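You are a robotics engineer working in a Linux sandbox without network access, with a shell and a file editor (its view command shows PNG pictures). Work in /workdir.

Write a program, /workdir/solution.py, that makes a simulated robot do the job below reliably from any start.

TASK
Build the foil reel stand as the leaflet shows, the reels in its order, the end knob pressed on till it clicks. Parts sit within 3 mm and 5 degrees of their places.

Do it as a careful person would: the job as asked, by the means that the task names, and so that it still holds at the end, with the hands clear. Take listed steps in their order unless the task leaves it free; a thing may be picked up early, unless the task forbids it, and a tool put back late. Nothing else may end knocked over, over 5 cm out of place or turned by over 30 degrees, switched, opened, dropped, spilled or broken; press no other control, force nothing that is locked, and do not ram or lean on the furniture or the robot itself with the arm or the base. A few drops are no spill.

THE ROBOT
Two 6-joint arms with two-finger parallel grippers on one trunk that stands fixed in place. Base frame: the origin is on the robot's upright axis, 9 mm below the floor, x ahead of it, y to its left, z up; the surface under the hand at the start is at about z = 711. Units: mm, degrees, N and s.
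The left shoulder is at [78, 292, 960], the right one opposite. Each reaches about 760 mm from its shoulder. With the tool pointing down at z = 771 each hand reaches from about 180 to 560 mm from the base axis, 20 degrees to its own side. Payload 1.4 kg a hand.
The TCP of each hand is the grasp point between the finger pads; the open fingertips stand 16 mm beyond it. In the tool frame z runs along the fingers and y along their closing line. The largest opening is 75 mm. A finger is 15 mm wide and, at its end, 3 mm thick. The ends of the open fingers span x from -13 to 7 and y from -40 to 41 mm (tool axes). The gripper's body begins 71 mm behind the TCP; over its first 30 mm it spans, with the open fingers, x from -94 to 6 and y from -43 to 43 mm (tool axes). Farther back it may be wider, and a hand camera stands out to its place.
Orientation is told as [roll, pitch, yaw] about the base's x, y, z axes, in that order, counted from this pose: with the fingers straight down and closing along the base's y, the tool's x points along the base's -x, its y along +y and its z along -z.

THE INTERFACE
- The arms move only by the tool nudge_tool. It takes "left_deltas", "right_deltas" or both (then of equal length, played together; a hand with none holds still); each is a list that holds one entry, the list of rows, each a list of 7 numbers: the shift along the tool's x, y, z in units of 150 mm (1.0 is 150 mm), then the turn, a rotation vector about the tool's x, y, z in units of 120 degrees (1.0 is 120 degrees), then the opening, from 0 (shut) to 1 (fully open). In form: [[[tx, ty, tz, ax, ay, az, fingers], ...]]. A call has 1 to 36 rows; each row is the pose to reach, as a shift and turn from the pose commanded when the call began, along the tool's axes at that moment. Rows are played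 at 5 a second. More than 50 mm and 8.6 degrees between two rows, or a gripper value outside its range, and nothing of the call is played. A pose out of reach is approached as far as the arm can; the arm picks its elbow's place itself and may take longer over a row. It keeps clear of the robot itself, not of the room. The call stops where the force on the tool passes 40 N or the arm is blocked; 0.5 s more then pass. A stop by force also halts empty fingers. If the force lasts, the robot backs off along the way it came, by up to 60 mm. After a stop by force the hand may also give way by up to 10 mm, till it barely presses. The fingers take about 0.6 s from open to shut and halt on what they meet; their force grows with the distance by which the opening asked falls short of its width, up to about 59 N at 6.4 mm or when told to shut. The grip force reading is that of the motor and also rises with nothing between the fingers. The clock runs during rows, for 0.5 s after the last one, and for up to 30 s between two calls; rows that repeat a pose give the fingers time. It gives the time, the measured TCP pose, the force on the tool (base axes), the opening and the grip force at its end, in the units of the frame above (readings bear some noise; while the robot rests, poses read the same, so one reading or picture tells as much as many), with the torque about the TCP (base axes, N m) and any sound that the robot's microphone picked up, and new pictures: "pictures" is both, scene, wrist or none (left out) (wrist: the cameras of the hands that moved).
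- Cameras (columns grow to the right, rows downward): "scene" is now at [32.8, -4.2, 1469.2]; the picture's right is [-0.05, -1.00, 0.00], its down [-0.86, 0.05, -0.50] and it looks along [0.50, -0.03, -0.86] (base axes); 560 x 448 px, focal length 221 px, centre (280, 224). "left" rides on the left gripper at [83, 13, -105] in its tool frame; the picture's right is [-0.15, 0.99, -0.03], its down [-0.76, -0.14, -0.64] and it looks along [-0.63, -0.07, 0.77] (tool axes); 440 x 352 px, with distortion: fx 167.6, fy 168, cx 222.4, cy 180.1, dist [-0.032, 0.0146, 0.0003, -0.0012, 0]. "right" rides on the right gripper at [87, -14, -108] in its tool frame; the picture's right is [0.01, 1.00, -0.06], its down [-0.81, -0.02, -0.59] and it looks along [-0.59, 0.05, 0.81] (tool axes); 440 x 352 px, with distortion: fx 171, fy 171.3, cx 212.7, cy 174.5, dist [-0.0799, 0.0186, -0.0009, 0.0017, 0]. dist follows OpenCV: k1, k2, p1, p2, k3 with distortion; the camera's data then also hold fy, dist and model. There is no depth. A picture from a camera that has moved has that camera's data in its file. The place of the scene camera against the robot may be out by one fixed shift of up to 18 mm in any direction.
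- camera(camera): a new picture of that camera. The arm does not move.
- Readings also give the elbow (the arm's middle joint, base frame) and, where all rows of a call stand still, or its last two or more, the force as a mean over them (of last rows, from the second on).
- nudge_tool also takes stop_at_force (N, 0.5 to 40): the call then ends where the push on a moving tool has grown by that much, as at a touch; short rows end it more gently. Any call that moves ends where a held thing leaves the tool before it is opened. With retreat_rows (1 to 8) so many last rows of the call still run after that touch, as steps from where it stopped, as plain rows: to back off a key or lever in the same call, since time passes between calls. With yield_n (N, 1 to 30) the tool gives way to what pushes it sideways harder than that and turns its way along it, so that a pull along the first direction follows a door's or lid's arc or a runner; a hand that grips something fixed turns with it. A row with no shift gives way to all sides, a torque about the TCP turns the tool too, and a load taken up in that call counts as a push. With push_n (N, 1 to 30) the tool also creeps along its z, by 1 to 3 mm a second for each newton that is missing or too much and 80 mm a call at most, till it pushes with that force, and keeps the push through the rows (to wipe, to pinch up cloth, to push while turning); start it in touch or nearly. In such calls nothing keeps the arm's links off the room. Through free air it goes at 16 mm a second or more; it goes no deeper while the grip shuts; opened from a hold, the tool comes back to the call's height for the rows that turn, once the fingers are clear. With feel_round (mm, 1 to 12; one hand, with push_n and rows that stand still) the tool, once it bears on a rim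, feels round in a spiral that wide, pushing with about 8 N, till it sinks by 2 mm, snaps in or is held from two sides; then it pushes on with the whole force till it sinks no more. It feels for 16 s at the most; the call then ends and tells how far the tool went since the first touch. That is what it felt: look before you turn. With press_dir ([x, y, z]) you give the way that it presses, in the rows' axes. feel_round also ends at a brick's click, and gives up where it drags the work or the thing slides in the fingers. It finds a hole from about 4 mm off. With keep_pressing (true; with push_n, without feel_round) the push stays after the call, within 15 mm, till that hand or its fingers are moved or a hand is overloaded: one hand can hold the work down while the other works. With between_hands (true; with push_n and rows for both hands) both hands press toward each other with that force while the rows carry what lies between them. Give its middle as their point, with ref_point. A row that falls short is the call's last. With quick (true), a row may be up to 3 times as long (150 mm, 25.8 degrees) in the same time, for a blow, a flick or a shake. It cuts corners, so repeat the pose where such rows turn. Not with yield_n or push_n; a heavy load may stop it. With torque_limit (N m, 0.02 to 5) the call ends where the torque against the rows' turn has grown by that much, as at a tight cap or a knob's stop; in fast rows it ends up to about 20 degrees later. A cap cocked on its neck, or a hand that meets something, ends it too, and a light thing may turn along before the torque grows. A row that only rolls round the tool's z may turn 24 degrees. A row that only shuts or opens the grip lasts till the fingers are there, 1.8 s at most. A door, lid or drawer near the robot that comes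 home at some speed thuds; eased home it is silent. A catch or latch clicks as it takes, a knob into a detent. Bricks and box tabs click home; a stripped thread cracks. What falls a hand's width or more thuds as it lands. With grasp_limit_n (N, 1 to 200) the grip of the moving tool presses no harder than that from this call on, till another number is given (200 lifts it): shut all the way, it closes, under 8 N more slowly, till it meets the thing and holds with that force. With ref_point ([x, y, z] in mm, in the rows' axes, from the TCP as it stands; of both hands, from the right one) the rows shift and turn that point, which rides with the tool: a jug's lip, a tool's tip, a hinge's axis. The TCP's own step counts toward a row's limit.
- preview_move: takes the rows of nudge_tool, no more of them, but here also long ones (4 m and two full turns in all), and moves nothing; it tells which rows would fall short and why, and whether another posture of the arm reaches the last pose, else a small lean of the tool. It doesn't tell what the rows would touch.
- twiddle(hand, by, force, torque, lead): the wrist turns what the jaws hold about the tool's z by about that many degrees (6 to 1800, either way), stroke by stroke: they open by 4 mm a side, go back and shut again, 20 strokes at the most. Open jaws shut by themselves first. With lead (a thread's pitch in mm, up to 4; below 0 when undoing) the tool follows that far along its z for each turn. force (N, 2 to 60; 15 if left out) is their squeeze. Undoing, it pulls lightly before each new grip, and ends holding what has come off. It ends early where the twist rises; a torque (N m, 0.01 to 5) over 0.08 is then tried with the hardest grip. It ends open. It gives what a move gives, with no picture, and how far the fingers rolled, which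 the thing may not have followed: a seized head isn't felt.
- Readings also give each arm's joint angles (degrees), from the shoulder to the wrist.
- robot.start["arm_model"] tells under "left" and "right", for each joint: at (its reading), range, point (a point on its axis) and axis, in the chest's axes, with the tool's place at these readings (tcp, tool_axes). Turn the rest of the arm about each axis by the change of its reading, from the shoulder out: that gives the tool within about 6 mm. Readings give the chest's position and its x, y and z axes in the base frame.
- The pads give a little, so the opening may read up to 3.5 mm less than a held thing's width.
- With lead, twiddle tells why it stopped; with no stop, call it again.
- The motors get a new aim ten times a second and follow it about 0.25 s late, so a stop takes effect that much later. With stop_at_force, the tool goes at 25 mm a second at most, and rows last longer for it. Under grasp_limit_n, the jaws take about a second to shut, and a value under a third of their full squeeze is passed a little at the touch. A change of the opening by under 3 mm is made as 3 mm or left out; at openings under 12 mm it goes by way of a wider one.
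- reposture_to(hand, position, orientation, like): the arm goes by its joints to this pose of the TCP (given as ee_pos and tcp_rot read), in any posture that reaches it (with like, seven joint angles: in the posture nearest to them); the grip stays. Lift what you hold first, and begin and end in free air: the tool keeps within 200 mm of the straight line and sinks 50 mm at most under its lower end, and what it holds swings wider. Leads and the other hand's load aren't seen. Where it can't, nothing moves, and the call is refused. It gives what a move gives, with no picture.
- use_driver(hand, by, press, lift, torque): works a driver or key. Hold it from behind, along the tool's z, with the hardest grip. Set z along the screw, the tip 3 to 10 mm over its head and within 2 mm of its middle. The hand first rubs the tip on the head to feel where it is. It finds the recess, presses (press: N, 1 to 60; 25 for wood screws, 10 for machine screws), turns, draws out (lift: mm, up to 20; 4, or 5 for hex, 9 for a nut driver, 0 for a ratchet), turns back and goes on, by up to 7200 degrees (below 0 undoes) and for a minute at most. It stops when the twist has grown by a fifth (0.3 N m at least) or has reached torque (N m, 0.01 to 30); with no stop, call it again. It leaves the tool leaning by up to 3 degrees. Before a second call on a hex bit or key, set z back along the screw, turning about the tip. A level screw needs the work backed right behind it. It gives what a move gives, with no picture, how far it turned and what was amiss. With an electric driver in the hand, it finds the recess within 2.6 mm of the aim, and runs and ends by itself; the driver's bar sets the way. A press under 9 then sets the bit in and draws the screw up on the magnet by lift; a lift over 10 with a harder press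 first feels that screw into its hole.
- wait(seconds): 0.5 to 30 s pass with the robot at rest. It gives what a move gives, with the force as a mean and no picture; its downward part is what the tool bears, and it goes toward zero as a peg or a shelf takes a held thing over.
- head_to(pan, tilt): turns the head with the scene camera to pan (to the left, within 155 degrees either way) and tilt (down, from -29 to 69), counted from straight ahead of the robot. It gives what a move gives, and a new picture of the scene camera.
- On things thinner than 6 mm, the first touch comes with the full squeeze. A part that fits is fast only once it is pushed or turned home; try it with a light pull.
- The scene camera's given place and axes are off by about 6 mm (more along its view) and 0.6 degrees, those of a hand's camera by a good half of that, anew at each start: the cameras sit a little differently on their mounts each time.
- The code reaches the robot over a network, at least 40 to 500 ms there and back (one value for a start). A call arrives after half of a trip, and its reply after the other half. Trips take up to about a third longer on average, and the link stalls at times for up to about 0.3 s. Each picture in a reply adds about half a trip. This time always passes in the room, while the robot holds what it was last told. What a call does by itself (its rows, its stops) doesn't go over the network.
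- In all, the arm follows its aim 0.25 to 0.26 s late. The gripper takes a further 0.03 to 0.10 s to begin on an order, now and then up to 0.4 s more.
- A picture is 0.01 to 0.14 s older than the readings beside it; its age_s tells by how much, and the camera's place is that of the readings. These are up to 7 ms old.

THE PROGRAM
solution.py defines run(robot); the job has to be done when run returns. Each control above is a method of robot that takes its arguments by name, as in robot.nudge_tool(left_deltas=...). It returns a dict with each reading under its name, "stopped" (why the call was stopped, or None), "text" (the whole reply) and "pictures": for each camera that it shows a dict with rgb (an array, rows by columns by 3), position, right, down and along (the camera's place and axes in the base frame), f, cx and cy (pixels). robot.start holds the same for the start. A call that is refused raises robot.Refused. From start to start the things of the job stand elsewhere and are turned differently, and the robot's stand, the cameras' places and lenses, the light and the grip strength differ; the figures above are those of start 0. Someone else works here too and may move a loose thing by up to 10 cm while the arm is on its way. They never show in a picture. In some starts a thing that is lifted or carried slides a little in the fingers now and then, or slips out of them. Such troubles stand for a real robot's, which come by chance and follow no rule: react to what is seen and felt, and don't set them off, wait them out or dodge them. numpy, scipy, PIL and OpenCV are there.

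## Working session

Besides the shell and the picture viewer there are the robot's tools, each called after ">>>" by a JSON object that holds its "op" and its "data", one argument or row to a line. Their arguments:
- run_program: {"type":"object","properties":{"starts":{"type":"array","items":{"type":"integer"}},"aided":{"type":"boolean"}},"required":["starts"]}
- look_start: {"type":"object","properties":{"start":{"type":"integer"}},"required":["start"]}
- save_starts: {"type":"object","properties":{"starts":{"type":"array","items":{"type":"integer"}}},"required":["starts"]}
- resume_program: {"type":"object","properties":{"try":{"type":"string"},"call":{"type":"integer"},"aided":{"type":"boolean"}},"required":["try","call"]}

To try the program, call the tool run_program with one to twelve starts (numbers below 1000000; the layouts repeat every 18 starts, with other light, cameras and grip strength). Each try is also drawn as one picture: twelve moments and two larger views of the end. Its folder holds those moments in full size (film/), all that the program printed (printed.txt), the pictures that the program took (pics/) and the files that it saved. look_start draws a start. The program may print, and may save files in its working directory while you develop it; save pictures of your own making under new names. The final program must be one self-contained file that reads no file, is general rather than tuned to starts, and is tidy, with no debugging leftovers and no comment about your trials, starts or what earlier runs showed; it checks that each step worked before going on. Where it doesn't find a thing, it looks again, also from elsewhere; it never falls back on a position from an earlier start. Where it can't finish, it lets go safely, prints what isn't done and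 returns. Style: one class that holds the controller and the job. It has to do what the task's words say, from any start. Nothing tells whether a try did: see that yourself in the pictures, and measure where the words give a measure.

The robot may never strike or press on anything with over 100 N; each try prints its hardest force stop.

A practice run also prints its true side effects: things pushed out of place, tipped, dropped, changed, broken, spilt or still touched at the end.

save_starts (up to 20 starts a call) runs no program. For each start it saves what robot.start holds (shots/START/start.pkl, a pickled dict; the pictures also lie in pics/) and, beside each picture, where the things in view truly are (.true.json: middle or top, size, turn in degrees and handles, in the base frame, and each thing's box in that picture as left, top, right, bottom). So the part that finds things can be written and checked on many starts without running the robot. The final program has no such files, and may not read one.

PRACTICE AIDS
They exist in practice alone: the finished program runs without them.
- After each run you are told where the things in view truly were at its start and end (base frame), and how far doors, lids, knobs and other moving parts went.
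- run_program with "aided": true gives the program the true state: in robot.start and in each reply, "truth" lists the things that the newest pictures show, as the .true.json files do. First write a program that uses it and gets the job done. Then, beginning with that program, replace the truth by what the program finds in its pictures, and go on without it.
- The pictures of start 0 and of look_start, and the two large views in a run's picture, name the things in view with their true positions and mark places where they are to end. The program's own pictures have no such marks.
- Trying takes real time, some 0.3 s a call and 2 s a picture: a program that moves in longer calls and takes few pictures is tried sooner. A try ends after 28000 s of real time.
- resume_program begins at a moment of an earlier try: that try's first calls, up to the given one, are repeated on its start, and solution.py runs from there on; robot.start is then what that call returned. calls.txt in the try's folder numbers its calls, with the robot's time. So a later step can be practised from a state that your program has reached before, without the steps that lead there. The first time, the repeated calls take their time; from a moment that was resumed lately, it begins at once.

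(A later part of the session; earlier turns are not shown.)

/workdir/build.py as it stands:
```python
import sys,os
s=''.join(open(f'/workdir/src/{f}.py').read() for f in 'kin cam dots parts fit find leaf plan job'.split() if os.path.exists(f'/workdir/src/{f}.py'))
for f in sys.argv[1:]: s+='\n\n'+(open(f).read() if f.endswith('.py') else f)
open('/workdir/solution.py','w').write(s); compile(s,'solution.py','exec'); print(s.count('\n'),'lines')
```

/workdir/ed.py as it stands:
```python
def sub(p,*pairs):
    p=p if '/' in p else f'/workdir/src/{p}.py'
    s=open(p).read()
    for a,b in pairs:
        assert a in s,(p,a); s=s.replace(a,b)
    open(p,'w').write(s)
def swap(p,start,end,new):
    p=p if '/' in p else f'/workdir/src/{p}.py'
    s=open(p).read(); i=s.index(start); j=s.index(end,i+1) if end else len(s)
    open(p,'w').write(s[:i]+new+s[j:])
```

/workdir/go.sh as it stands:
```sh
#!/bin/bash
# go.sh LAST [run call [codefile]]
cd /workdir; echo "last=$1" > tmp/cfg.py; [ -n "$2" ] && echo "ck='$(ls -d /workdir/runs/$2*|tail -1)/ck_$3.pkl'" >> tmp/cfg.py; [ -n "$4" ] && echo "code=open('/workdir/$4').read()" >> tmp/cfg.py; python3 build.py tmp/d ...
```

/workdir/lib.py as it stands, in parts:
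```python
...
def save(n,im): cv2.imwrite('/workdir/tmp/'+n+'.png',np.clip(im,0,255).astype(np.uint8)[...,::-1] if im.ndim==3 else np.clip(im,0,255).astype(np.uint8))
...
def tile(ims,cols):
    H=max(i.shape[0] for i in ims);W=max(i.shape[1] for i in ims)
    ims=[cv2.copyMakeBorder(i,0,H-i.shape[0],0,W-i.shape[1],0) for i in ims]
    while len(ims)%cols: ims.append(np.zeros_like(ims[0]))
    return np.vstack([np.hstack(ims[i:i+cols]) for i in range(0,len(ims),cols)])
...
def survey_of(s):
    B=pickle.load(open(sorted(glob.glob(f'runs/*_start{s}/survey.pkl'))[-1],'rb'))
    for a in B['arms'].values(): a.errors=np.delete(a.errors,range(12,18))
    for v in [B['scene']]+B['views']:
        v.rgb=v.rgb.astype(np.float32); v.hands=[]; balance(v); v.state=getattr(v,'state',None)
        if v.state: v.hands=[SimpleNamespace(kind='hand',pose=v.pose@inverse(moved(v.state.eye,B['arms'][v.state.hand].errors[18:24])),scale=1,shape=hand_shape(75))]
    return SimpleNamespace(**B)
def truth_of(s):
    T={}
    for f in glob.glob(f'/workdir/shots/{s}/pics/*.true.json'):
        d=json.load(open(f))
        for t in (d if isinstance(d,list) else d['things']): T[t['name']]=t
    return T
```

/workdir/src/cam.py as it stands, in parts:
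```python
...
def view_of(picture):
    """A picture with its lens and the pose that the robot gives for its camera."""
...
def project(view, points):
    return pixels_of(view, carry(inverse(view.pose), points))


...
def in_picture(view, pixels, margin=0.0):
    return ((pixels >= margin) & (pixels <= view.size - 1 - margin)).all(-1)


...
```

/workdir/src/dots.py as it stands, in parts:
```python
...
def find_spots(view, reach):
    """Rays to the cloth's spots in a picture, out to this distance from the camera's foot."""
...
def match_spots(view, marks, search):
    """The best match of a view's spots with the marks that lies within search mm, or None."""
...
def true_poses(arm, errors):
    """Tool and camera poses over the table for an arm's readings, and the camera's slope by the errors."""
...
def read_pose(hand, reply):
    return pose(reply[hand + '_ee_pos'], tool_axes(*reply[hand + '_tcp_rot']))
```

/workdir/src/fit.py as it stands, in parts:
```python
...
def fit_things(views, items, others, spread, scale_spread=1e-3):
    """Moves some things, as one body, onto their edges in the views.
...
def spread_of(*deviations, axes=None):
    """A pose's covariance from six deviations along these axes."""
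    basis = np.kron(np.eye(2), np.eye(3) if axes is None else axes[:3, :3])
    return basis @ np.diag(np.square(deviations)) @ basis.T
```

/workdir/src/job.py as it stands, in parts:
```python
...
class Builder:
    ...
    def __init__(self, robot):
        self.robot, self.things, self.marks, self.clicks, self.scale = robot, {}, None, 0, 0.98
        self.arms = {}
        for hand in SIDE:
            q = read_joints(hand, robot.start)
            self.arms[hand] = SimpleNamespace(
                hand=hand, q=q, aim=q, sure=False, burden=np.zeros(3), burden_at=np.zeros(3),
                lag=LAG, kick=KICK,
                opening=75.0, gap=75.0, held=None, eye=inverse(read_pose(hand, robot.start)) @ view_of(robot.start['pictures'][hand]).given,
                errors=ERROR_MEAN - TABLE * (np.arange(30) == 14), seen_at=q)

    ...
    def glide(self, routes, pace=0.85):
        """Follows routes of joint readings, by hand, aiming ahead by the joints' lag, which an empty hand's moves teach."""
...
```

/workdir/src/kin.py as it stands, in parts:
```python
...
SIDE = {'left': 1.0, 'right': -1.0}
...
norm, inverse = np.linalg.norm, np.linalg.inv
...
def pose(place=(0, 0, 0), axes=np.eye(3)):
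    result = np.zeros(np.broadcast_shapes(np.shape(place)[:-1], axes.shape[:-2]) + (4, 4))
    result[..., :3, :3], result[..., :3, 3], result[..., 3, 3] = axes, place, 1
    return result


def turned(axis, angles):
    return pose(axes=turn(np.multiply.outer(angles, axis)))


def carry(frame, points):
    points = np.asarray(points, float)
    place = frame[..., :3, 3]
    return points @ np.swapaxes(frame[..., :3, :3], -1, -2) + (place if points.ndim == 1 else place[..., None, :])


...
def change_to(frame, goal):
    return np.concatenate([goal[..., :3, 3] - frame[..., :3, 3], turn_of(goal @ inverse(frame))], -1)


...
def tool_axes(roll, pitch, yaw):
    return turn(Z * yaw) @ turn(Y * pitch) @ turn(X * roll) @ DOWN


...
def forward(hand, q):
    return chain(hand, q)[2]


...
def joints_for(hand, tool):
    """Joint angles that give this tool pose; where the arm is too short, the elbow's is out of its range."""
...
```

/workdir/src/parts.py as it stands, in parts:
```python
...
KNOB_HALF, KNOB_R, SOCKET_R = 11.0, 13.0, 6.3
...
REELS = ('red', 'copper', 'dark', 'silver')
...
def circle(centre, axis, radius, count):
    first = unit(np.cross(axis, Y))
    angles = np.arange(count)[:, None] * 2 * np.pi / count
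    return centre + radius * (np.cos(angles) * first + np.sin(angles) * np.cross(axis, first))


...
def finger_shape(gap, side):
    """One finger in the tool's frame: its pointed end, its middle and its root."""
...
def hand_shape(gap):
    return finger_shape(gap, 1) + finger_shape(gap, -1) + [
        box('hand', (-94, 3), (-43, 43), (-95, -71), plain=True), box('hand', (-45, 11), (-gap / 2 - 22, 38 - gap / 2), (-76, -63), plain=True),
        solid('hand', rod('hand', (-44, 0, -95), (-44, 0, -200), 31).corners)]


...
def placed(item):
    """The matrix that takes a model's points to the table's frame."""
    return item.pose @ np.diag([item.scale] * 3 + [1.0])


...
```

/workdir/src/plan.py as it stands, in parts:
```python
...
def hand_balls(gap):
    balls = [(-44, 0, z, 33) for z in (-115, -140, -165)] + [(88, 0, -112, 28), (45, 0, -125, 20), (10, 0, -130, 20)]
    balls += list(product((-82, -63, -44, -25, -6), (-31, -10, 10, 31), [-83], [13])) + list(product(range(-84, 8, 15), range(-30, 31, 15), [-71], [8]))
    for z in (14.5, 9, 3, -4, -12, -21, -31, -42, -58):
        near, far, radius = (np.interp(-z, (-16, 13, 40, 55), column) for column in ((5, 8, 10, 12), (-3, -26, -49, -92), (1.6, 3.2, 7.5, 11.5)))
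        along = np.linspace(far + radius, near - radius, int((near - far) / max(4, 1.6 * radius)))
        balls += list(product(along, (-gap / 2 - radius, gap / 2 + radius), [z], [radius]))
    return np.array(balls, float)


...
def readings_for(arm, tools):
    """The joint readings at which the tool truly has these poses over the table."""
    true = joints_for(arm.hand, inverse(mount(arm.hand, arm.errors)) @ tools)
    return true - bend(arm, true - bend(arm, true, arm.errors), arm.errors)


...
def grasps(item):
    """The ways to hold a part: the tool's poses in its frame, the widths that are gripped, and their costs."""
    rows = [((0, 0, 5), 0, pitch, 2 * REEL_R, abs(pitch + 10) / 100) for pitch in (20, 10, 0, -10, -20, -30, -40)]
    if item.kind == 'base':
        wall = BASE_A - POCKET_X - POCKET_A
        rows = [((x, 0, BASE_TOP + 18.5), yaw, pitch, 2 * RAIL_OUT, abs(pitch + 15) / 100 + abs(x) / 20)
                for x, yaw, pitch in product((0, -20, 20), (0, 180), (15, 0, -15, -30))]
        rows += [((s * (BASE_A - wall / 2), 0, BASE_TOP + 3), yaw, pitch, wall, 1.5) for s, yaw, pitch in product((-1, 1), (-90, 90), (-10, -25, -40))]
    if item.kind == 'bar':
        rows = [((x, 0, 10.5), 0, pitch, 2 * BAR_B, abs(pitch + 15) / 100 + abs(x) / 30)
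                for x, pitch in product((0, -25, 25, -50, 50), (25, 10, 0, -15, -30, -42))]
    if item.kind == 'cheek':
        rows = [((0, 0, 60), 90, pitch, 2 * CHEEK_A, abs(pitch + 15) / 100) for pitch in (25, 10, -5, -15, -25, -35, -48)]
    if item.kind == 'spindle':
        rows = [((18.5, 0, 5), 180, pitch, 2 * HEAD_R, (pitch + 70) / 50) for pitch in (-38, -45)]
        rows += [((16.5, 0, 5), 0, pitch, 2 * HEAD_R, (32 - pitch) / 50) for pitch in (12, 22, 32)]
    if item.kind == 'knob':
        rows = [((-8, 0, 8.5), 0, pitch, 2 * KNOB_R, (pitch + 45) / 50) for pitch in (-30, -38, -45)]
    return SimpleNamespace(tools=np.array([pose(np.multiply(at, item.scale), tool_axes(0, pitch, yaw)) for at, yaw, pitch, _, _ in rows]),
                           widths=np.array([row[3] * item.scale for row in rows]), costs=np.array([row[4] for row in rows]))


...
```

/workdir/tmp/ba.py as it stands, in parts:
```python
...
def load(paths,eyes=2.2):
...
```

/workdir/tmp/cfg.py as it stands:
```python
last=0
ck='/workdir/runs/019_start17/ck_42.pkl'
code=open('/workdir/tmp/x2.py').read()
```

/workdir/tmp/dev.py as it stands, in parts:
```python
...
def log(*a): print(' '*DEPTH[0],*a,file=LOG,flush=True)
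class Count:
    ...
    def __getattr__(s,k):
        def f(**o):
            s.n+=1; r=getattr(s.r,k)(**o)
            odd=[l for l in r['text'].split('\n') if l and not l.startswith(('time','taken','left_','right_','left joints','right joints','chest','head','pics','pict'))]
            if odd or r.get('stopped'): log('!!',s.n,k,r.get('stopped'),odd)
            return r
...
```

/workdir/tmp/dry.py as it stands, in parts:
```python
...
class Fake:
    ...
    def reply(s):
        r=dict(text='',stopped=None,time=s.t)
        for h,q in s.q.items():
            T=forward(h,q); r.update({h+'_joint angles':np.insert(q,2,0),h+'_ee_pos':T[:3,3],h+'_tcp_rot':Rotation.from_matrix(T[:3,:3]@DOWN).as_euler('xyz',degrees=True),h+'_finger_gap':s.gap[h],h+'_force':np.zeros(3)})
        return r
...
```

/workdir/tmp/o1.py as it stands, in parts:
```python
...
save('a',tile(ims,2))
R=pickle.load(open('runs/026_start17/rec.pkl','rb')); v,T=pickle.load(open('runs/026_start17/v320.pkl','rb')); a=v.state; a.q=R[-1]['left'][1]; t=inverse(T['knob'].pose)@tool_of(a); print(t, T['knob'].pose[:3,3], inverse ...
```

>>> {"op": "resume_program", "data": {
  "try": "019_start17",
  "call": 42
}}

```text
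start 17: the program ran to its end; ended at 131 s after 27 calls; force stops 1, the hardest at 47 N; side effects: the hand isn't clear of reel spindle; picture: runs/027_start17/film.png
truly, at the start (base frame, mm): reel stand base middle [499.0, -58.0, 707.0], turned -80.0 degrees; stand cheek middle [466.0, 203.0, 750.0], turned -90.0 degrees; stand cheek middle [468.0, 136.0, 750.0], turned -92.0 degrees; copper foil reel middle [312.0, 118.0, 726.0], turned -114.0 degrees; silver foil reel middle [311.0, 242.0, 726.0], turned 85.0 degrees; red foil reel middle [312.0, 56.0, 726.0], turned -114.0 degrees; dark foil reel middle [311.0, 180.0, 726.0], turned -118.0 degrees; steel spindle middle [285.0, -280.0, 713.0], turned -1.0 degrees; top bar middle [417.0, -330.0, 701.0], turned -16.0 degrees; blue end knob middle [283.0, -77.0, 709.0], turned -90.0 degrees; leaflet middle [692.0, -127.0, 834.0], turned -92.0 degrees
truly, at the end (base frame, mm): reel stand base middle [426.0, -33.0, 707.0], turned -88.0 degrees; stand cheek middle [466.0, 203.0, 750.0], turned -90.0 degrees; stand cheek middle [468.0, 136.0, 750.0], turned -92.0 degrees; copper foil reel middle [312.0, 118.0, 726.0], turned -114.0 degrees; silver foil reel middle [311.0, 242.0, 726.0], turned 85.0 degrees; red foil reel middle [312.0, 56.0, 726.0], turned -114.0 degrees; dark foil reel middle [311.0, 180.0, 726.0], turned -118.0 degrees; steel spindle middle [285.0, -280.0, 713.0], turned -1.0 degrees; top bar middle [417.0, -330.0, 701.0], turned -16.0 degrees; blue end knob middle [283.0, -77.0, 709.0], turned -90.0 degrees; leaflet middle [692.0, -127.0, 834.0], turned -92.0 degrees
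failed
```

```bash
cd /workdir && ./lg "" 170 | grep -v slide
```

```text
runs/027_start17
 44 look right 82 None
 46 look right 54 None
 25 20.2 model 15.9 [23.3 0.2 -52.3]
 10 16.4 model 16.4 [11.5 -0.3 -56.1]
 0 15.6 model 16.0 [0.4 -0.1 -57.3]
 -15 17.1 model 16.8 [-14.3 -0.2 -55.5]
 -30 17.6 model 16.4 [-28.6 0.1 -49.7]
 -45 16.4 model 14.9 [-40.6 -0.2 -40.5]
 !! 69 nudge_tool stopped in row 9 (right hand): the force on the tool passed its limit at 47 N (the readings are from after the stop); the commanded pose is now the measured one ['stops so far: 1, the hardest at 47 N', 'stopped in row 9 (right hand): the force on the tool passed its limit at 47 N (the readings are from after the stop); the commanded pose is now the measured one']
```

```bash
cd /workdir && python3 - <<'E'
from ed import *
sub('plan',("((5, 8, 10, 12), (-3, -26, -49, -92)","((7, 8, 10, 12), (-8, -26, -49, -92)"),("((-8, 0, 8.5), 0, pitch, 2 * KNOB_R","((-7, 0, 12), 0, pitch, 2 * KNOB_R"))
E
cat > tmp/m1.py <<'E'
from lib import *
from PIL import Image
d='runs/027_start17'; R=pickle.load(open(d+'/rec.pkl','rb')); C=pickle.load(open('runs/019_start17/ck_42.pkl','rb'))
fs=sorted(glob.glob(d+'/pics/*right.png')); print(fs[:4],[(r['n'],r['right'][1]) for r in R[:2]])
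for f in fs[:4]:
    j=json.load(open(f[:-3]+'json')); j['rgb']=np.array(Image.open(f).convert('RGB')); v=view_of(j); a=C['arms']['right']
    a.q=joints_for('right',v.given@inverse(a.eye)); v.pose=true_poses(a,a.errors)[1]; v.spots=find_spots(v,380)
    for s in (9,30):
        m=match_spots(v,C['marks'],s); print(len(v.spots),m and (m.share,m.score,change_to(v.pose,m.pose)))
E
./py tmp/m1.py; ./go.sh 9 025 317
```

```text
['runs/027_start17/pics/055_right.png', 'runs/027_start17/pics/057_right.png', 'runs/027_start17/pics/060_right.png', 'runs/027_start17/pics/062_right.png'] [(43, array([10.02, 80.47, 37.31, 82.21, 84.78,  6.44])), (45, array([10.03, 85.46, 32.93, 81.86, 85.1 ,  5.97]))]
70 (np.float64(0.9038461538461539), np.float64(41.263948937646184), array([ 0.23, -1.1 , -1.13,  0.06, -0.04, -0.23]))
70 (np.float64(0.9038461538461539), np.float64(41.263948937646184), array([ 0.23, -1.1 , -1.13,  0.06, -0.04, -0.23]))
81 None
81 (np.float64(0.8591549295774648), np.float64(51.06205679477264), array([-11.39,  -0.23,  -1.51,   0.1 ,   0.13,  -0.01]))
54 None
54 (np.float64(0.8837209302325582), np.float64(32.89553570936748), array([-13.51,   0.01,  -1.56,   0.22,   0.25,  -0.26]))
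80 (np.float64(0.9375), np.float64(48.81088063056346), array([-1.07, -1.41, -1.23,  0.21, -0.05, -0.17]))
80 (np.float64(0.9375), np.float64(48.81088063056346), array([-1.07, -1.41, -1.23,  0.21, -0.05, -0.17]))
1696 lines
```

>>> {"op": "resume_program", "data": {
  "try": "025_start17",
  "call": 317
}}

```text
start 17: the program ran to its end; ended at 575 s after 59 calls; force stops 0; side effects: reel bar is still touched; picture: runs/028_start17/film.png
truly, at the start (base frame, mm): reel stand base middle [499.0, -58.0, 707.0], turned -80.0 degrees; stand cheek middle [466.0, 203.0, 750.0], turned -90.0 degrees; stand cheek middle [468.0, 136.0, 750.0], turned -92.0 degrees; copper foil reel middle [312.0, 118.0, 726.0], turned -114.0 degrees; silver foil reel middle [311.0, 242.0, 726.0], turned 85.0 degrees; red foil reel middle [312.0, 56.0, 726.0], turned -114.0 degrees; dark foil reel middle [311.0, 180.0, 726.0], turned -118.0 degrees; steel spindle middle [285.0, -280.0, 713.0], turned -1.0 degrees; top bar middle [417.0, -330.0, 701.0], turned -16.0 degrees; blue end knob middle [283.0, -77.0, 709.0], turned -90.0 degrees; leaflet middle [692.0, -127.0, 834.0], turned -92.0 degrees
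truly, at the end (base frame, mm): reel stand base middle [427.0, -31.0, 707.0], turned -89.0 degrees; stand cheek middle [425.0, 39.0, 750.0], turned -89.0 degrees; stand cheek middle [429.0, -101.0, 750.0], turned -89.0 degrees; copper foil reel middle [426.0, 16.0, 744.0], turned 2.0 degrees; silver foil reel middle [426.0, -12.0, 744.0], turned 2.0 degrees; red foil reel middle [427.0, -41.0, 744.0], turned -179.0 degrees; dark foil reel middle [428.0, -70.0, 744.0], turned -179.0 degrees; steel spindle middle [427.0, -37.0, 745.0], turned 1.0 degrees; top bar middle [417.0, -330.0, 701.0], turned -16.0 degrees; blue end knob middle [424.0, 58.0, 745.0], turned -180.0 degrees; leaflet middle [692.0, -127.0, 834.0], turned -92.0 degrees
failed
```

```bash
cd /workdir && ./lg "" 170 | sed 's/array//g; s/[(),]//g'
```

```text
runs/028_start17
 == CK 317 knob t 481.6
 320 fit knob 1.00/60 [1.9 -0.1 -0.6 0 0 -0.3]
 325 settle [1.5 -0.9 1.9 -0.3 0 0 ] 4 ->1.4
 326 fingers left 0 23.9 52.9 [0 0.3 -0.1]
 327 slide [-1.9 -1.2 -2.8 -0.5 0.6 0.1]
 331 fit spindle 0.78/44 [-0.1 0.1 -0.1 0 0 -0.8]
 336 settle [-1.1 -1 -1.7 -0.4 -0.3 0.4] 4 ->0.9
 337 fingers right 0 24.1 52.7 [0 0 0.]
 339 fit knob 0.94/50 [-1.8 0 -0.9 0 -0.5 0 ]
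 339 fit base 0.74/225 [0 -0.3 0 -0.1 0 -0.2]
 343 settle [-1.3 1.2 -0.8 -0.3 0.1 0.1] 3 ->0.3
 344 offset knob [-0.4 0.4 -0.6 0.3 0 0.5]
 2 'left' [-0.2 0  -0.2 0  0.1 0 ] [-0.4 1.8 -0.1] 'right' [-0.5 0  -0.2 0  -0.1 0.1] [0.4 -1.1 -0.4]
 4 'left' [-0.4 -0.4 0  -0.1 0.1 0 ] [-1.4 4.0 0.8] 'right' [-0.6 0.2 -0.3 0.1 -0.1 0 ] [0.5 -2.6 -0.1]
 6 'left' [-0.3 -0.5 -0.2 0  0.2 -0.1] [-0.2 4.5 0.2] 'right' [-0.8 0  -0.3 0.1 -0.1 0.1] [0.6 -5.8 0.0]
 8 'left' [-0.4 -0.9 -0.4 -0.1 0.2 -0.1] [-0.4 8.0 -0.2] 'right' [-1.3 0.2 -0.3 0.1 -0.2 0.1] [1.0 -7.0 -0.1]
 10 'left' [-0.1 -1.3 -0.3 -0.2 0.3 0 ] [-0.5 11.4 -0.1] 'right' [-1.4 0.1 -0.4 0.1 -0.3 0.1] [-0.1 -8.9 0.3]
 12 'left' [-0.2 -1.5 -0.5 -0.2 0.4 -0.1] [-0.3 12.5 0.5] 'right' [-1.6 0.2 -0.5 0.2 -0.3 0.1] [-0.1 -11.3 -0.2]
 14 'left' [-0.4 -1.8 -0.6 -0.2 0.4 -0.1] [-0.6 14.8 0.0] 'right' [-1.8 0.1 -0.9 0.1 -0.4 0 ] [0.6 -13.3 -0.2]
 16 'left' [-0.3 -2.1 -0.6 -0.3 0.5 -0.1] [0.3 15.5 -0.1] 'right' [-2  0.3 -0.7 0.2 -0.4 0.1] [-0.4 -15.6 -0.6]
 !! 353 nudge_tool None ['heard: snap']
 18 'left' [0.7 -2.3 -0.4 -0.2 0.3 -0.2] [0.8 18.0 -0.3] 'right' [-2.3 0.2 -0.8 0.2 -0.4 0.1] [-0.8 -17.7 -0.4]
 20 'left' [0.3 -2.6 -0.6 -0.3 0.4 -0.2] [0.3 20.3 -0.6] 'right' [-2.5 0.5 -0.8 0.3 -0.5 0.1] [0.0 -19.2 0.3]
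 22 'left' [0.2 -2.8 -0.7 -0.3 0.5 -0.2] [-1.4 22.6 -1.0] 'right' [-2.8 0.5 -0.7 0.3 -0.5 0 ] [-0.1 -21.9 -0.1]
 24 'left' [0.5 -3.1 -0.5 -0.3 0.5 -0.2] [-0.1 24.4 -1.5] 'right' [-3  0.5 -1  0.3 -0.5 0 ] [0.4 -24.0 -0.7]
 26 'left' [0.1 -3.4 -0.8 -0.3 0.6 -0.2] [-0.2 26.4 -1.3] 'right' [-3.1 0.9 -1  0.5 -0.6 0 ] [-1.3 -25.0 0.2]
 28 'left' [0.1 -3.4 -0.7 -0.3 0.7 -0.2] [-0.7 28.8 -1.5] 'right' [-3.5 1.2 -1.3 0.5 -0.6 -0.1] [0.9 -27.1 -0.4]
 30 'left' [0  -3.5 -0.8 -0.3 0.7 -0.2] [-0.8 30.6 -0.7] 'right' [-3.6 1.3 -1.2 0.5 -0.7 -0.1] [0.1 -28.8 -0.8]
 32 'left' [-0.2 -3.7 -0.9 -0.3 0.8 -0.2] [-0.9 32.7 -0.8] 'right' [-3.8 1.7 -1.1 0.7 -0.7 -0.1] [0.3 -30.9 -0.9]
 !! 361 nudge_tool stopped in row 2 left hand: the arm was blocked; the commanded pose is now the measured one ['stops so far: 1' 'stopped in row 2 left hand: the arm was blocked; the commanded pose is now the measured one']
 34 'left' [4.3 -1.9 0.8 0  -0.6 -0.8] [0.7 3.4 -1.3] 'right' [-3.3 -1.1 0.3 0.1 0.1 0.5] [0.1 -4.3 0.7]
 361 offset knob [4 -1.7 0.3 0.3 -0.5 -0.3]
 !! 362 nudge_tool None ['stops so far: 1']
 362 fingers right 39.1 39.0 0.1 [1.6 3.7 0.1]
 !! 363 nudge_tool None ['stops so far: 1']
 363 slide [-1.2 5.1 0.4 1 0.1 -0.4]
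 !! 364 nudge_tool None ['stops so far: 1']
 364 fingers left 38.9 38.9 0.0 [-0.4 -0.6 0 ]
 !! 365 nudge_tool None ['stops so far: 1']
 366 look left 59 [0.1 3 0.3 0.2 0.1 0.3]
 366 fit base 0.87/258 [1.5 -0.6 -0.1 0 0 -0.1]
 366 fit knob 1.00/67 [0.6 -0.6 -0.3 0 0.8 -0.1]
 == CK 366 bar t 556.1
 !! 367 nudge_tool None ['stops so far: 1']
 !! 368 reposture_to None ['stops so far: 1']
 !! 369 nudge_tool None ['stops so far: 1']
 370 fit bar 1.00/172 [0.3 -0.2 0.4 0 0 -0.2]
 !! 371 nudge_tool None ['stops so far: 1']
 371 slide [-9.5 0.5 13.2 0.4 0.8 0.9]
 !! 372 nudge_tool None ['stops so far: 1']
 !! 373 nudge_tool None ['stops so far: 1']
 !! 374 nudge_tool None ['stops so far: 1']
 !! 375 nudge_tool None ['stops so far: 1']
 375 settle [-0.6 -9.5 -13.2 -0.8 0.4 -0.9] 4 ->20.4
 !! 376 nudge_tool None ['stops so far: 1']
 376 fingers right 0 0.0 40.6 [3.6 -2.3 1.6]
 EXC ['do_step' 1627 'set_bar' 1565 'fetch' 1411 'grasp' 1405] Trouble'the fingers missed the bar'
```

```bash
cd /workdir && cat >> tmp/m1.py <<'E'
    im=cv2.resize(v.rgb.astype(np.uint8),None,fx=1.5,fy=1.5)
    for col in ((255,0,0),(0,255,0)):
        p=project(v,np.c_[C['marks'],0*C['marks'][:,0]])
        for x in p[in_picture(v,p)]: cv2.circle(im,tuple(((x+.5)*1.5).astype(int).tolist()),2,col,-1)
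        v.pose=m.pose
    globals().setdefault('ims',[]).append(im); print(a.q,v.given[:3,3])
save('a',tile([ims[1],ims[3]],2))
E
./py tmp/m1.py | grep '^\[' ; sed -n 43,48p runs/027*/calls.txt | cut -c1-200
```

```text
['runs/027_start17/pics/055_right.png', 'runs/027_start17/pics/057_right.png', 'runs/027_start17/pics/060_right.png', 'runs/027_start17/pics/062_right.png'] [(43, array([10.02, 80.47, 37.31, 82.21, 84.78,  6.44])), (45, array([10.03, 85.46, 32.93, 81.86, 85.1 ,  5.97]))]
[ 37.17  44.07  86.66  35.34  75.86 -54.68] [ 435.9 -127.9  866.4]
[10.18 80.72 37.15 82.33 84.76  6.5 ] [ 413.9 -226.   859.9]
[10.19 85.78 32.5  81.97 85.17  5.84] [ 416.3 -227.4  835. ]
[10.85 60.52 71.48 54.31 87.13  7.75] [ 384.7 -227.   852.2]
43 98.5 s nudge_tool
44 98.6 s camera
45 101.3 s nudge_tool
46 101.5 s camera
47 103.4 s nudge_tool
48 103.5 s camera
```

View /workdir/tmp/a.png

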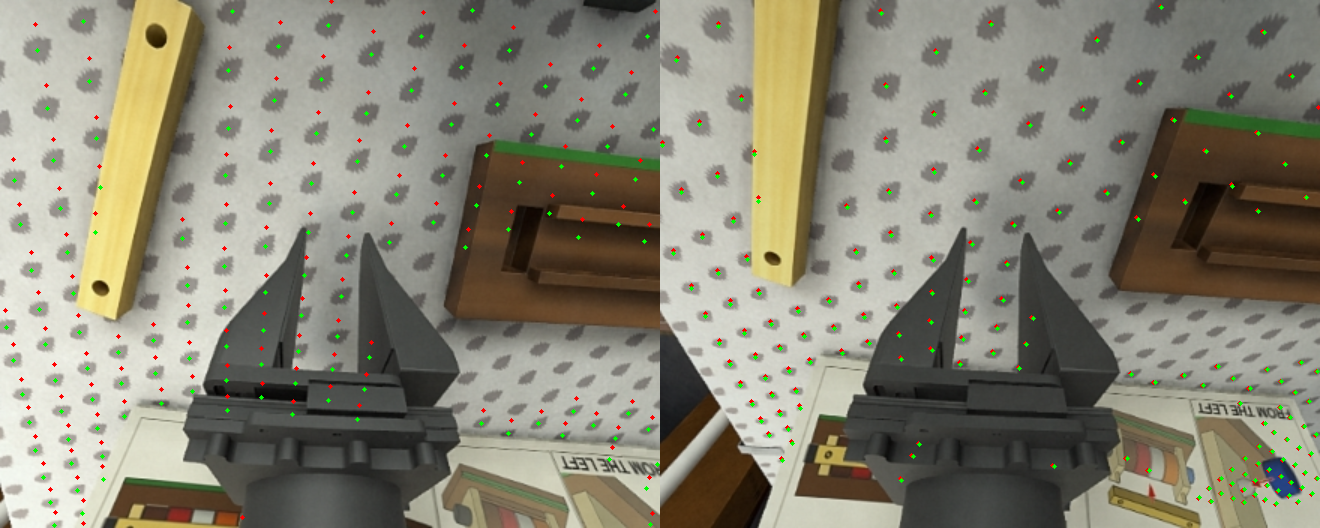

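```bash
cd /workdir && python3 - <<'E'
from ed import *
sub('/workdir/tmp/dev.py',("'time','taken',","'time','stops so far','stopped in','taken',"))
E
cat > tmp/x2.py <<'E'
arm=b.arms['right']; arm.opening=30
for k,(x,z,p) in enumerate(((440,90,10),(440,90,18),(440,90,22),(440,90,25),(440,45,25),(380,90,30),(380,90,36),(520,90,0),(540,90,0),(548,90,0),(440,90,10))):
    b.glide({'right':[readings_for(arm,pose((x,-255,z),tool_axes(0,p,0)))]})
    v=view_of(b.robot.camera(camera='right')['pictures']['right']); v.pose=true_poses(arm,arm.errors)[1]; v.spots=find_spots(v,380); m=match_spots(v,b.marks,30)
    log(x,z,p,arm.q,'%.2f'%m.share,change_to(v.pose,m.pose),change_to(v.given,m.pose)+[0,0,693,0,0,0])
log(arm.errors)
E
./go.sh 0 019 42 tmp/x2.py
```

```text
1696 lines
```

>>> {"op": "resume_program", "data": {
  "try": "019_start17",
  "call": 42
}}

```text
start 17: the program ran to its end; ended at 114 s after 22 calls; force stops 0; side effects: none; picture: runs/029_start17/film.png
truly, at the start (base frame, mm): reel stand base middle [499.0, -58.0, 707.0], turned -80.0 degrees; stand cheek middle [466.0, 203.0, 750.0], turned -90.0 degrees; stand cheek middle [468.0, 136.0, 750.0], turned -92.0 degrees; copper foil reel middle [312.0, 118.0, 726.0], turned -114.0 degrees; silver foil reel middle [311.0, 242.0, 726.0], turned 85.0 degrees; red foil reel middle [312.0, 56.0, 726.0], turned -114.0 degrees; dark foil reel middle [311.0, 180.0, 726.0], turned -118.0 degrees; steel spindle middle [285.0, -280.0, 713.0], turned -1.0 degrees; top bar middle [417.0, -330.0, 701.0], turned -16.0 degrees; blue end knob middle [283.0, -77.0, 709.0], turned -90.0 degrees; leaflet middle [692.0, -127.0, 834.0], turned -92.0 degrees
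truly, at the end (base frame, mm): reel stand base middle [426.0, -33.0, 707.0], turned -88.0 degrees; stand cheek middle [466.0, 203.0, 750.0], turned -90.0 degrees; stand cheek middle [468.0, 136.0, 750.0], turned -92.0 degrees; copper foil reel middle [312.0, 118.0, 726.0], turned -114.0 degrees; silver foil reel middle [311.0, 242.0, 726.0], turned 85.0 degrees; red foil reel middle [312.0, 56.0, 726.0], turned -114.0 degrees; dark foil reel middle [311.0, 180.0, 726.0], turned -118.0 degrees; steel spindle middle [285.0, -280.0, 713.0], turned -1.0 degrees; top bar middle [462.0, -406.0, 701.0], turned -18.0 degrees; blue end knob middle [283.0, -77.0, 709.0], turned -90.0 degrees; leaflet middle [692.0, -127.0, 834.0], turned -92.0 degrees
```

```bash
cd /workdir && ./lg "" 170 | grep -v slide
```

```text
runs/029_start17
 440 90 10 [7 54.5 72.1 59.5 87.8 3.9] 0.91 [-0.1 0.4 0.2 0.1 -0.3 -0.1] [-13 -4.2 10.1 -1.7 3.7 -2.5]
 440 90 18 [6.8 63.8 57.8 72.3 87.2 3 ] 0.91 [-3.7 0.2 -0.2 0 0 0 ] [-13.9 -4.1 10.6 -2.3 3.7 -2.4]
 440 90 22 [6.8 69.4 48.4 80 86.8 3 ] 0.96 [-7.4 0.3 -0.9 0 0.3 0.1] [-16.1 -4.1 10.6 -2.3 3.9 -2.2]
 440 90 25 [6.7 73.7 41.3 82.4 86.8 2.9] 0.95 [-10.1 0.8 -1.9 0.1 0.4 0.1] [-18.6 -4.1 9.7 -2.2 4 -2.2]
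 440 45 25 [6.7 79 40.3 80.3 86.6 3 ] 0.85 [-10.4 0.7 -2.5 0.1 0.2 0.1] [-18.8 -4.4 11 -2.3 4.2 -2.1]
 380 90 30 [7.1 62.5 67.5 76.5 86 3.8] 0.83 [-1.3 -0.7 -1.6 0.1 -0.4 0.1] [-8.4 -6.1 11.6 -2.4 3.8 -2.3]
 380 90 36 [7 69.4 57.8 82.5 85.5 2.5] 0.89 [-4.1 0.1 0.1 0 0 0 ] [-9.8 -5.7 13.2 -2.6 3.5 -2.2]
 520 90 0 [6.3 64.2 49.9 61 88.7 3.4] 0.95 [-6.1 0.7 -2.4 0.2 0.1 0 ] [-21.8 -5 4.5 -1.4 4.8 -2.7]
 540 90 0 [6.2 72.8 34.4 68.7 88.6 3.4] 0.88 [-12.7 0.7 -2.7 0.1 0.5 0 ] [-26 -5.2 4.2 -1.5 4.5 -2.8]
 548 90 0 [6.2 81.8 25.3 77.5 88.6 3.3] 0.91 [-16.7 0.9 -3.3 0.1 0.9 0 ] [-27.1 -4.4 5.9 -1.8 4.6 -2.6]
 440 90 10 [6.9 54 72.8 59.5 87.8 4.2] 0.88 [0 -0.6 -2 0 -0.6 0 ] [-13.5 -7.2 8.4 -2.1 4 -2.9]
 [-1.3 0 0.7 3.3 1 1.6 0 0 0.1 0.4 0.5 0.5 1.8 1 -695.6 -0.2 -0.8 0 6 0 -2.4 0 0.4 0 0 0.1 0.1 0.1
 0 0 ]
 == CK 64 end t 114.0
```

```bash
cd /workdir && cat > tmp/x2.py <<'E'
for h,y in (('right',-255),('left',230)):
  arm=b.arms[h]; arm.opening=30
  for k,(x,z,p) in enumerate(((330,190,0),(400,190,0),(440,190,0),(480,190,0),(500,190,0),(520,190,0),(535,190,0),(400,290,0))):
    b.glide({h:[readings_for(arm,pose((x,y,z),tool_axes(0,p,0)))]})
    r=b.robot.camera(camera=h); v=view_of(r['pictures'][h]); v.pose=true_poses(arm,arm.errors)[1]; v.spots=find_spots(v,380); m=match_spots(v,b.marks,30)
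    raw=np.array(b.reply[h+'_joint angles']); q=np.delete(raw,2)
    log(raw[1:5],(arm.q-q)[1:4],'fk',change_to(read_pose(h,b.reply),forward(h,q))[[0,2,4]],'cam',change_to(read_pose(h,b.reply)@arm.eye,v.given)[[0,2,4]],'sur',change_to(v.pose,m.pose)[[0,2,4]],(change_to(v.given,m.pose)+[0,0,693,0,0,0])[[0,2,4]])
E
./go.sh 0 019 42 tmp/x2.py
```

```text
1696 lines
```

>>> {"op": "resume_program", "data": {
  "try": "019_start17",
  "call": 42
}}

```text
start 17: the program ran to its end; ended at 123 s after 32 calls; force stops 0; side effects: none; picture: runs/030_start17/film.png
truly, at the start (base frame, mm): reel stand base middle [499.0, -58.0, 707.0], turned -80.0 degrees; stand cheek middle [466.0, 203.0, 750.0], turned -90.0 degrees; stand cheek middle [468.0, 136.0, 750.0], turned -92.0 degrees; copper foil reel middle [312.0, 118.0, 726.0], turned -114.0 degrees; silver foil reel middle [311.0, 242.0, 726.0], turned 85.0 degrees; red foil reel middle [312.0, 56.0, 726.0], turned -114.0 degrees; dark foil reel middle [311.0, 180.0, 726.0], turned -118.0 degrees; steel spindle middle [285.0, -280.0, 713.0], turned -1.0 degrees; top bar middle [417.0, -330.0, 701.0], turned -16.0 degrees; blue end knob middle [283.0, -77.0, 709.0], turned -90.0 degrees; leaflet middle [692.0, -127.0, 834.0], turned -92.0 degrees
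truly, at the end (base frame, mm): reel stand base middle [426.0, -33.0, 707.0], turned -88.0 degrees; stand cheek middle [466.0, 203.0, 750.0], turned -90.0 degrees; stand cheek middle [468.0, 136.0, 750.0], turned -92.0 degrees; copper foil reel middle [312.0, 118.0, 726.0], turned -114.0 degrees; silver foil reel middle [311.0, 242.0, 726.0], turned 85.0 degrees; red foil reel middle [312.0, 56.0, 726.0], turned -114.0 degrees; dark foil reel middle [311.0, 180.0, 726.0], turned -118.0 degrees; steel spindle middle [285.0, -280.0, 713.0], turned -1.0 degrees; top bar middle [417.0, -330.0, 701.0], turned -16.0 degrees; blue end knob middle [283.0, -77.0, 709.0], turned -90.0 degrees; leaflet middle [692.0, -127.0, 834.0], turned -92.0 degrees
```

```bash
cd /workdir && ./lg "" 170 | grep -v slide
```

```text
runs/030_start17
 [13.2 0 111 51.7] [ 0.1 0 0 ] fk [ 0.4 0.4 -0.1] cam [-0.2 0.3 0 ] sur [ 0.7 -0.4 -0.3] [-14.8 5.8 3.8]
 [27.9 0 91.6 56.3] [-0.1 0.1 -0.1] fk [0.4 0 0 ] cam [-0.1 0.7 0.3] sur [ 0.2 0.5 -0.2] [-15.2 6.9 3.7]
 [36.6 0 77.6 61.4] [-0.1 0 -0.2] fk [-0.2 -0.1 0 ] cam [-0.6 0.9 0.3] sur [-0.4 0.6 0 ] [-15.2 6.9 3.7]
 [47.3 0 59.7 68.8] [-0.1 0.1 -0.1] fk [0 0 -0.] cam [-0.7 0.9 0.4] sur [-2.1 0.4 0.1] [-16.1 6.9 3.8]
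 [53.6 0 48.1 74.2] [-0.1 0.1 -0.1] fk [0.2 0.3 -0.1] cam [0.1 0.5 0.1] sur [-5.5 -1.3 0.1] [-19.9 5.7 4.2]
 [63.6 0 29.2 82.6] [-0.1 0.1 -0.2] fk [0.1 0.1 0 ] cam [-0.1 0.3 0.1] sur [-12.7 -4.1 0.4] [-26.1 3.2 4.5]
 [71.3 0 24.7 82.6] [-0.1 0.1 -0.4] fk [0.2 0.4 -0.1] cam [0 0.2 0 ] sur [-15.3 -4.2 0.6] [-27.7 3.6 4.4]
 [25.6 0 71.8 78.5] [0.1 -0.1 0 ] fk [-0.4 -0.3 0.1] cam [ 0.3 0 -0.1] sur [-0.9 -1.1 -0.3] [-15.7 5.7 4.2]
 [15.3 0 110.2 55.6] [-0.1 0 0.1] fk [ 0.2 0 0 ] cam [ 0.1 -0.7 -0.1] sur [ 0.2 -0.1 0 ] [-1.1 1.2 -1.6]
 [29.6 0 90.1 61.2] [-0.1 0 -0.1] fk [0 -0.4 0 ] cam [-0.2 -0.3 0.2] sur [0 -0.5 0.1] [-1 0.4 -1.8]
 [38.2 0 76.1 66.5] [-0.1 0 -0.1] fk [-0.1 -0.3 0.1] cam [-0.2 0.2 0.2] sur [-0.1 -0.5 0.1] [-1.1 0.3 -1.7]
 [48.7 0 58.4 73.6] [-0.1 0.1 -0.2] fk [-0.1 -0.2 0 ] cam [-0.5 0.6 0.1] sur [-0.2 -0.4 0.1] [-1 0 -1.7]
 [56.5 0 44.1 80.1] [-0.1 0.1 -0.1] fk [0.2 0.3 -0.1] cam [-0.9 0.3 0.2] sur [-0.5 -0.5 0.2] [-0.9 0.1 -1.7]
 [69.8 0 28.3 84.3] [-0.2 0.2 -0.3] fk [-0.1 -0.3 0 ] cam [-0.1 0 0 ] sur [-0.4 -1.2 0.1] [-1.1 -0.2 -1.5]
 [71 0 26.5 85 ] [-0.2 0.1 -0.2] fk [0 -0.2 0 ] cam [-0.3 -0.9 0.2] sur [-0.5 -2 0.1] [-0.8 0 -1.6]
 [27.9 0 69.3 82.3] [0.1 0 0.1] fk [ 0.1 -0.1 0 ] cam [-0.4 -0.2 0 ] sur [0.5 0 0.1] [-1 0.5 -1.4]
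 == CK 74 end t 122.7
```

```bash
cd /workdir && cat > tmp/em.py <<'E'
from lib import *
out=[]
for n in map(int,sys.argv[1:]):
    B=survey_of(n); T=pickle.load(open(f'tmp/T{n}.pkl','rb')); G=truth_of(n); P=[];Q=[]
    for k,nm,at in [('base','reel stand base',15*Z),('bar','top bar',0*Z),('knob','blue end knob',0*Z),('spindle','steel spindle',-78*X)]+[(r,r+' foil reel',0*Z) for r in REELS]:
        if nm in G: P.append(carry(placed(T[k]),at)); Q.append(G[nm]['middle'])
    P,Q=np.array(P),np.array(Q); p=(P-P.mean(0))@[1,1j,0]; q=(Q-Q.mean(0))@[1,1j,0]; c=(q*p.conj()).sum()/(abs(p)**2).sum()
    W=pose(Q.mean(0))@turned(Z,np.angle(c,True))@np.diag([abs(c)]*3+[1])@pose(-P.mean(0)); R=turned(Z,np.angle(c,True))[:3,:3]
    print(n,'rot %.1f scale %.3f res %.1f'%(np.angle(c,True),abs(c),abs(q-c*p).std()),end=' ')
    for h in SIDE:
        V=[v for v in B.views if v.state.hand==h]; D=[]
        for v in V:
            H=SimpleNamespace(kind='hand',pose=v.pose@inverse(v.state.eye),scale=1.,shape=hand_shape(75)); keep=v.hands; v.hands=[]; p0=H.pose
            f=fit_things([v],[H],[],spread_of(2.5,2.5,2.5,.1,.1,.1)); D.append(np.r_[-(inverse(p0)@H.pose)[:3,3],f.share]); v.hands=keep
        D=np.array(D); d=np.median(D,0)[:3]
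        print('|',h[0],d.round(1),B.arms[h].errors[18:21].round(1),'%.1f'%D[:,:3].std(0).max(),end=' ')
        for v in V: out.append((n,h,v.state.q,v.given,pose(carry(W,v.pose[:3,3]),R@v.pose[:3,:3]),v.state.eye,d))
    print()
pickle.dump(out,open('tmp/em.pkl','wb'))
E
./py tmp/em.py $(seq 0 17) | sed 's/  */ /g'
```

```text
Traceback (most recent call last):
  File "/workdir/tmp/em.py", line 6, in <module>
    if nm in G: P.append(carry(placed(T[k]),at)); Q.append(G[nm]['middle'])
                                                           ~~~~~^^^^^^^^^^
KeyError: 'middle'
```

```bash
cd /workdir && echo "from lib import *
print(truth_of(0)['top bar'])" > tmp/q.py && ./py tmp/q.py
```

```text
{'name': 'top bar', 'centre': [514.0, -317.0, 720.0], 'size': [182.0, 26.0, 18.0], 'yaw': -2.0, 'tilt': 0, 'foot_top_z': [711.0, 729.0], 'box': [-7, 172, 63, 231]}
```

```bash
cd /workdir && sed -i "s/'middle'/'centre'/" tmp/em.py && ./py tmp/em.py $(seq 0 17) | sed 's/  */ /g'
```

```text
0 rot -0.2 scale 1.000 res 0.2 Traceback (most recent call last):
  File "/workdir/tmp/em.py", line 14, in <module>
    f=fit_things([v],[H],[],spread_of(2.5,2.5,2.5,.1,.1,.1)); D.append(np.r_[-(inverse(p0)@H.pose)[:3,3],f.share]); v.hands=keep
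  File "/workdir/src/fit.py", line 88, in fit_things
    found = [p for p in (edge_probes(view, items, others + view.hands, reach) for view in views) if p]
                        ^^^^^^^^^^^^^^^^^^^^^^^^^^^^^^^^^^^^^^^^^^^^^^^^^^^^^^^^^^^^^^^^^^^^^^^^
  File "/workdir/src/fit.py", line 88, in <genexpr>
    found = [p for p in (edge_probes(view, items, others + view.hands, reach) for view in views) if p]
                         ~~~~~~~~~~~^^^^^^^^^^^^^^^^^^^^^^^^^^^^^^^^^^^^^^^^^
  File "/workdir/src/fit.py", line 25, in edge_probes
    found = [edge_points(item, eye, max(2.0, 2.2 * norm(item.pose[:3, 3] - eye) / view.focal[0])) for item in items]
             ~~~~~~~~~~~^^^^^^^^^^^^^^^^^^^^^^^^^^^^^^^^^^^^^^^^^^^^^^^^^^^^^^^^^^^^^^^^^^^^^^^^^
  File "/workdir/src/parts.py", line 158, in edge_points
    return carry(placed(item), np.vstack(points)), np.vstack(tangents) @ item.pose[:3, :3].T
                               ~~~~~~~~~^^^^^^^^
    return _nx.concatenate(arrs, 0, dtype=dtype, casting=casting)
           ~~~~~~~~~~~~~~~^^^^^^^^^^^^^^^^^^^^^^^^^^^^^^^^^^^^^^^
ValueError: need at least one array to concatenate
```

```bash
cd /workdir && cat > tmp/q.py <<'E'
from lib import *
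M={}
for n in range(18):
    B=survey_of(n)
    for h in SIDE:
        V=[v for v in B.views if v.state.hand==h]; v=V[0]; M[n,h]=SimpleNamespace(**{k:getattr(v,k) for k in ('focal','centre','dist','size','widest')},rgb=np.median([v.even for v in V],0),eye=v.state.eye,err=B.arms[h].errors)
pickle.dump(M,open('tmp/med.pkl','wb')); ims=[]
for k in ((17,'left'),(17,'right')):
    v=M[k]; v.pose=v.eye; sc=4.5; im=cv2.resize(np.clip(255*(v.rgb/230)**.6,0,255).astype(np.uint8),None,fx=sc,fy=sc,interpolation=cv2.INTER_CUBIC)
    for s in (-1,1):
        for b in finger_shape(75,s):
            for p in project(v,b.corners): cv2.circle(im,tuple(((p+.5)*sc).astype(int).tolist()),3,(255,0,0),-1)
    c=(project(v,np.array([0,0,-20.]))*sc).astype(int); ims.append(im[c[1]-220:c[1]+330,c[0]-370:c[0]+370])
save('a',tile(ims,2))
E
./py tmp/q.py && echo ok
```

```text
ok
```

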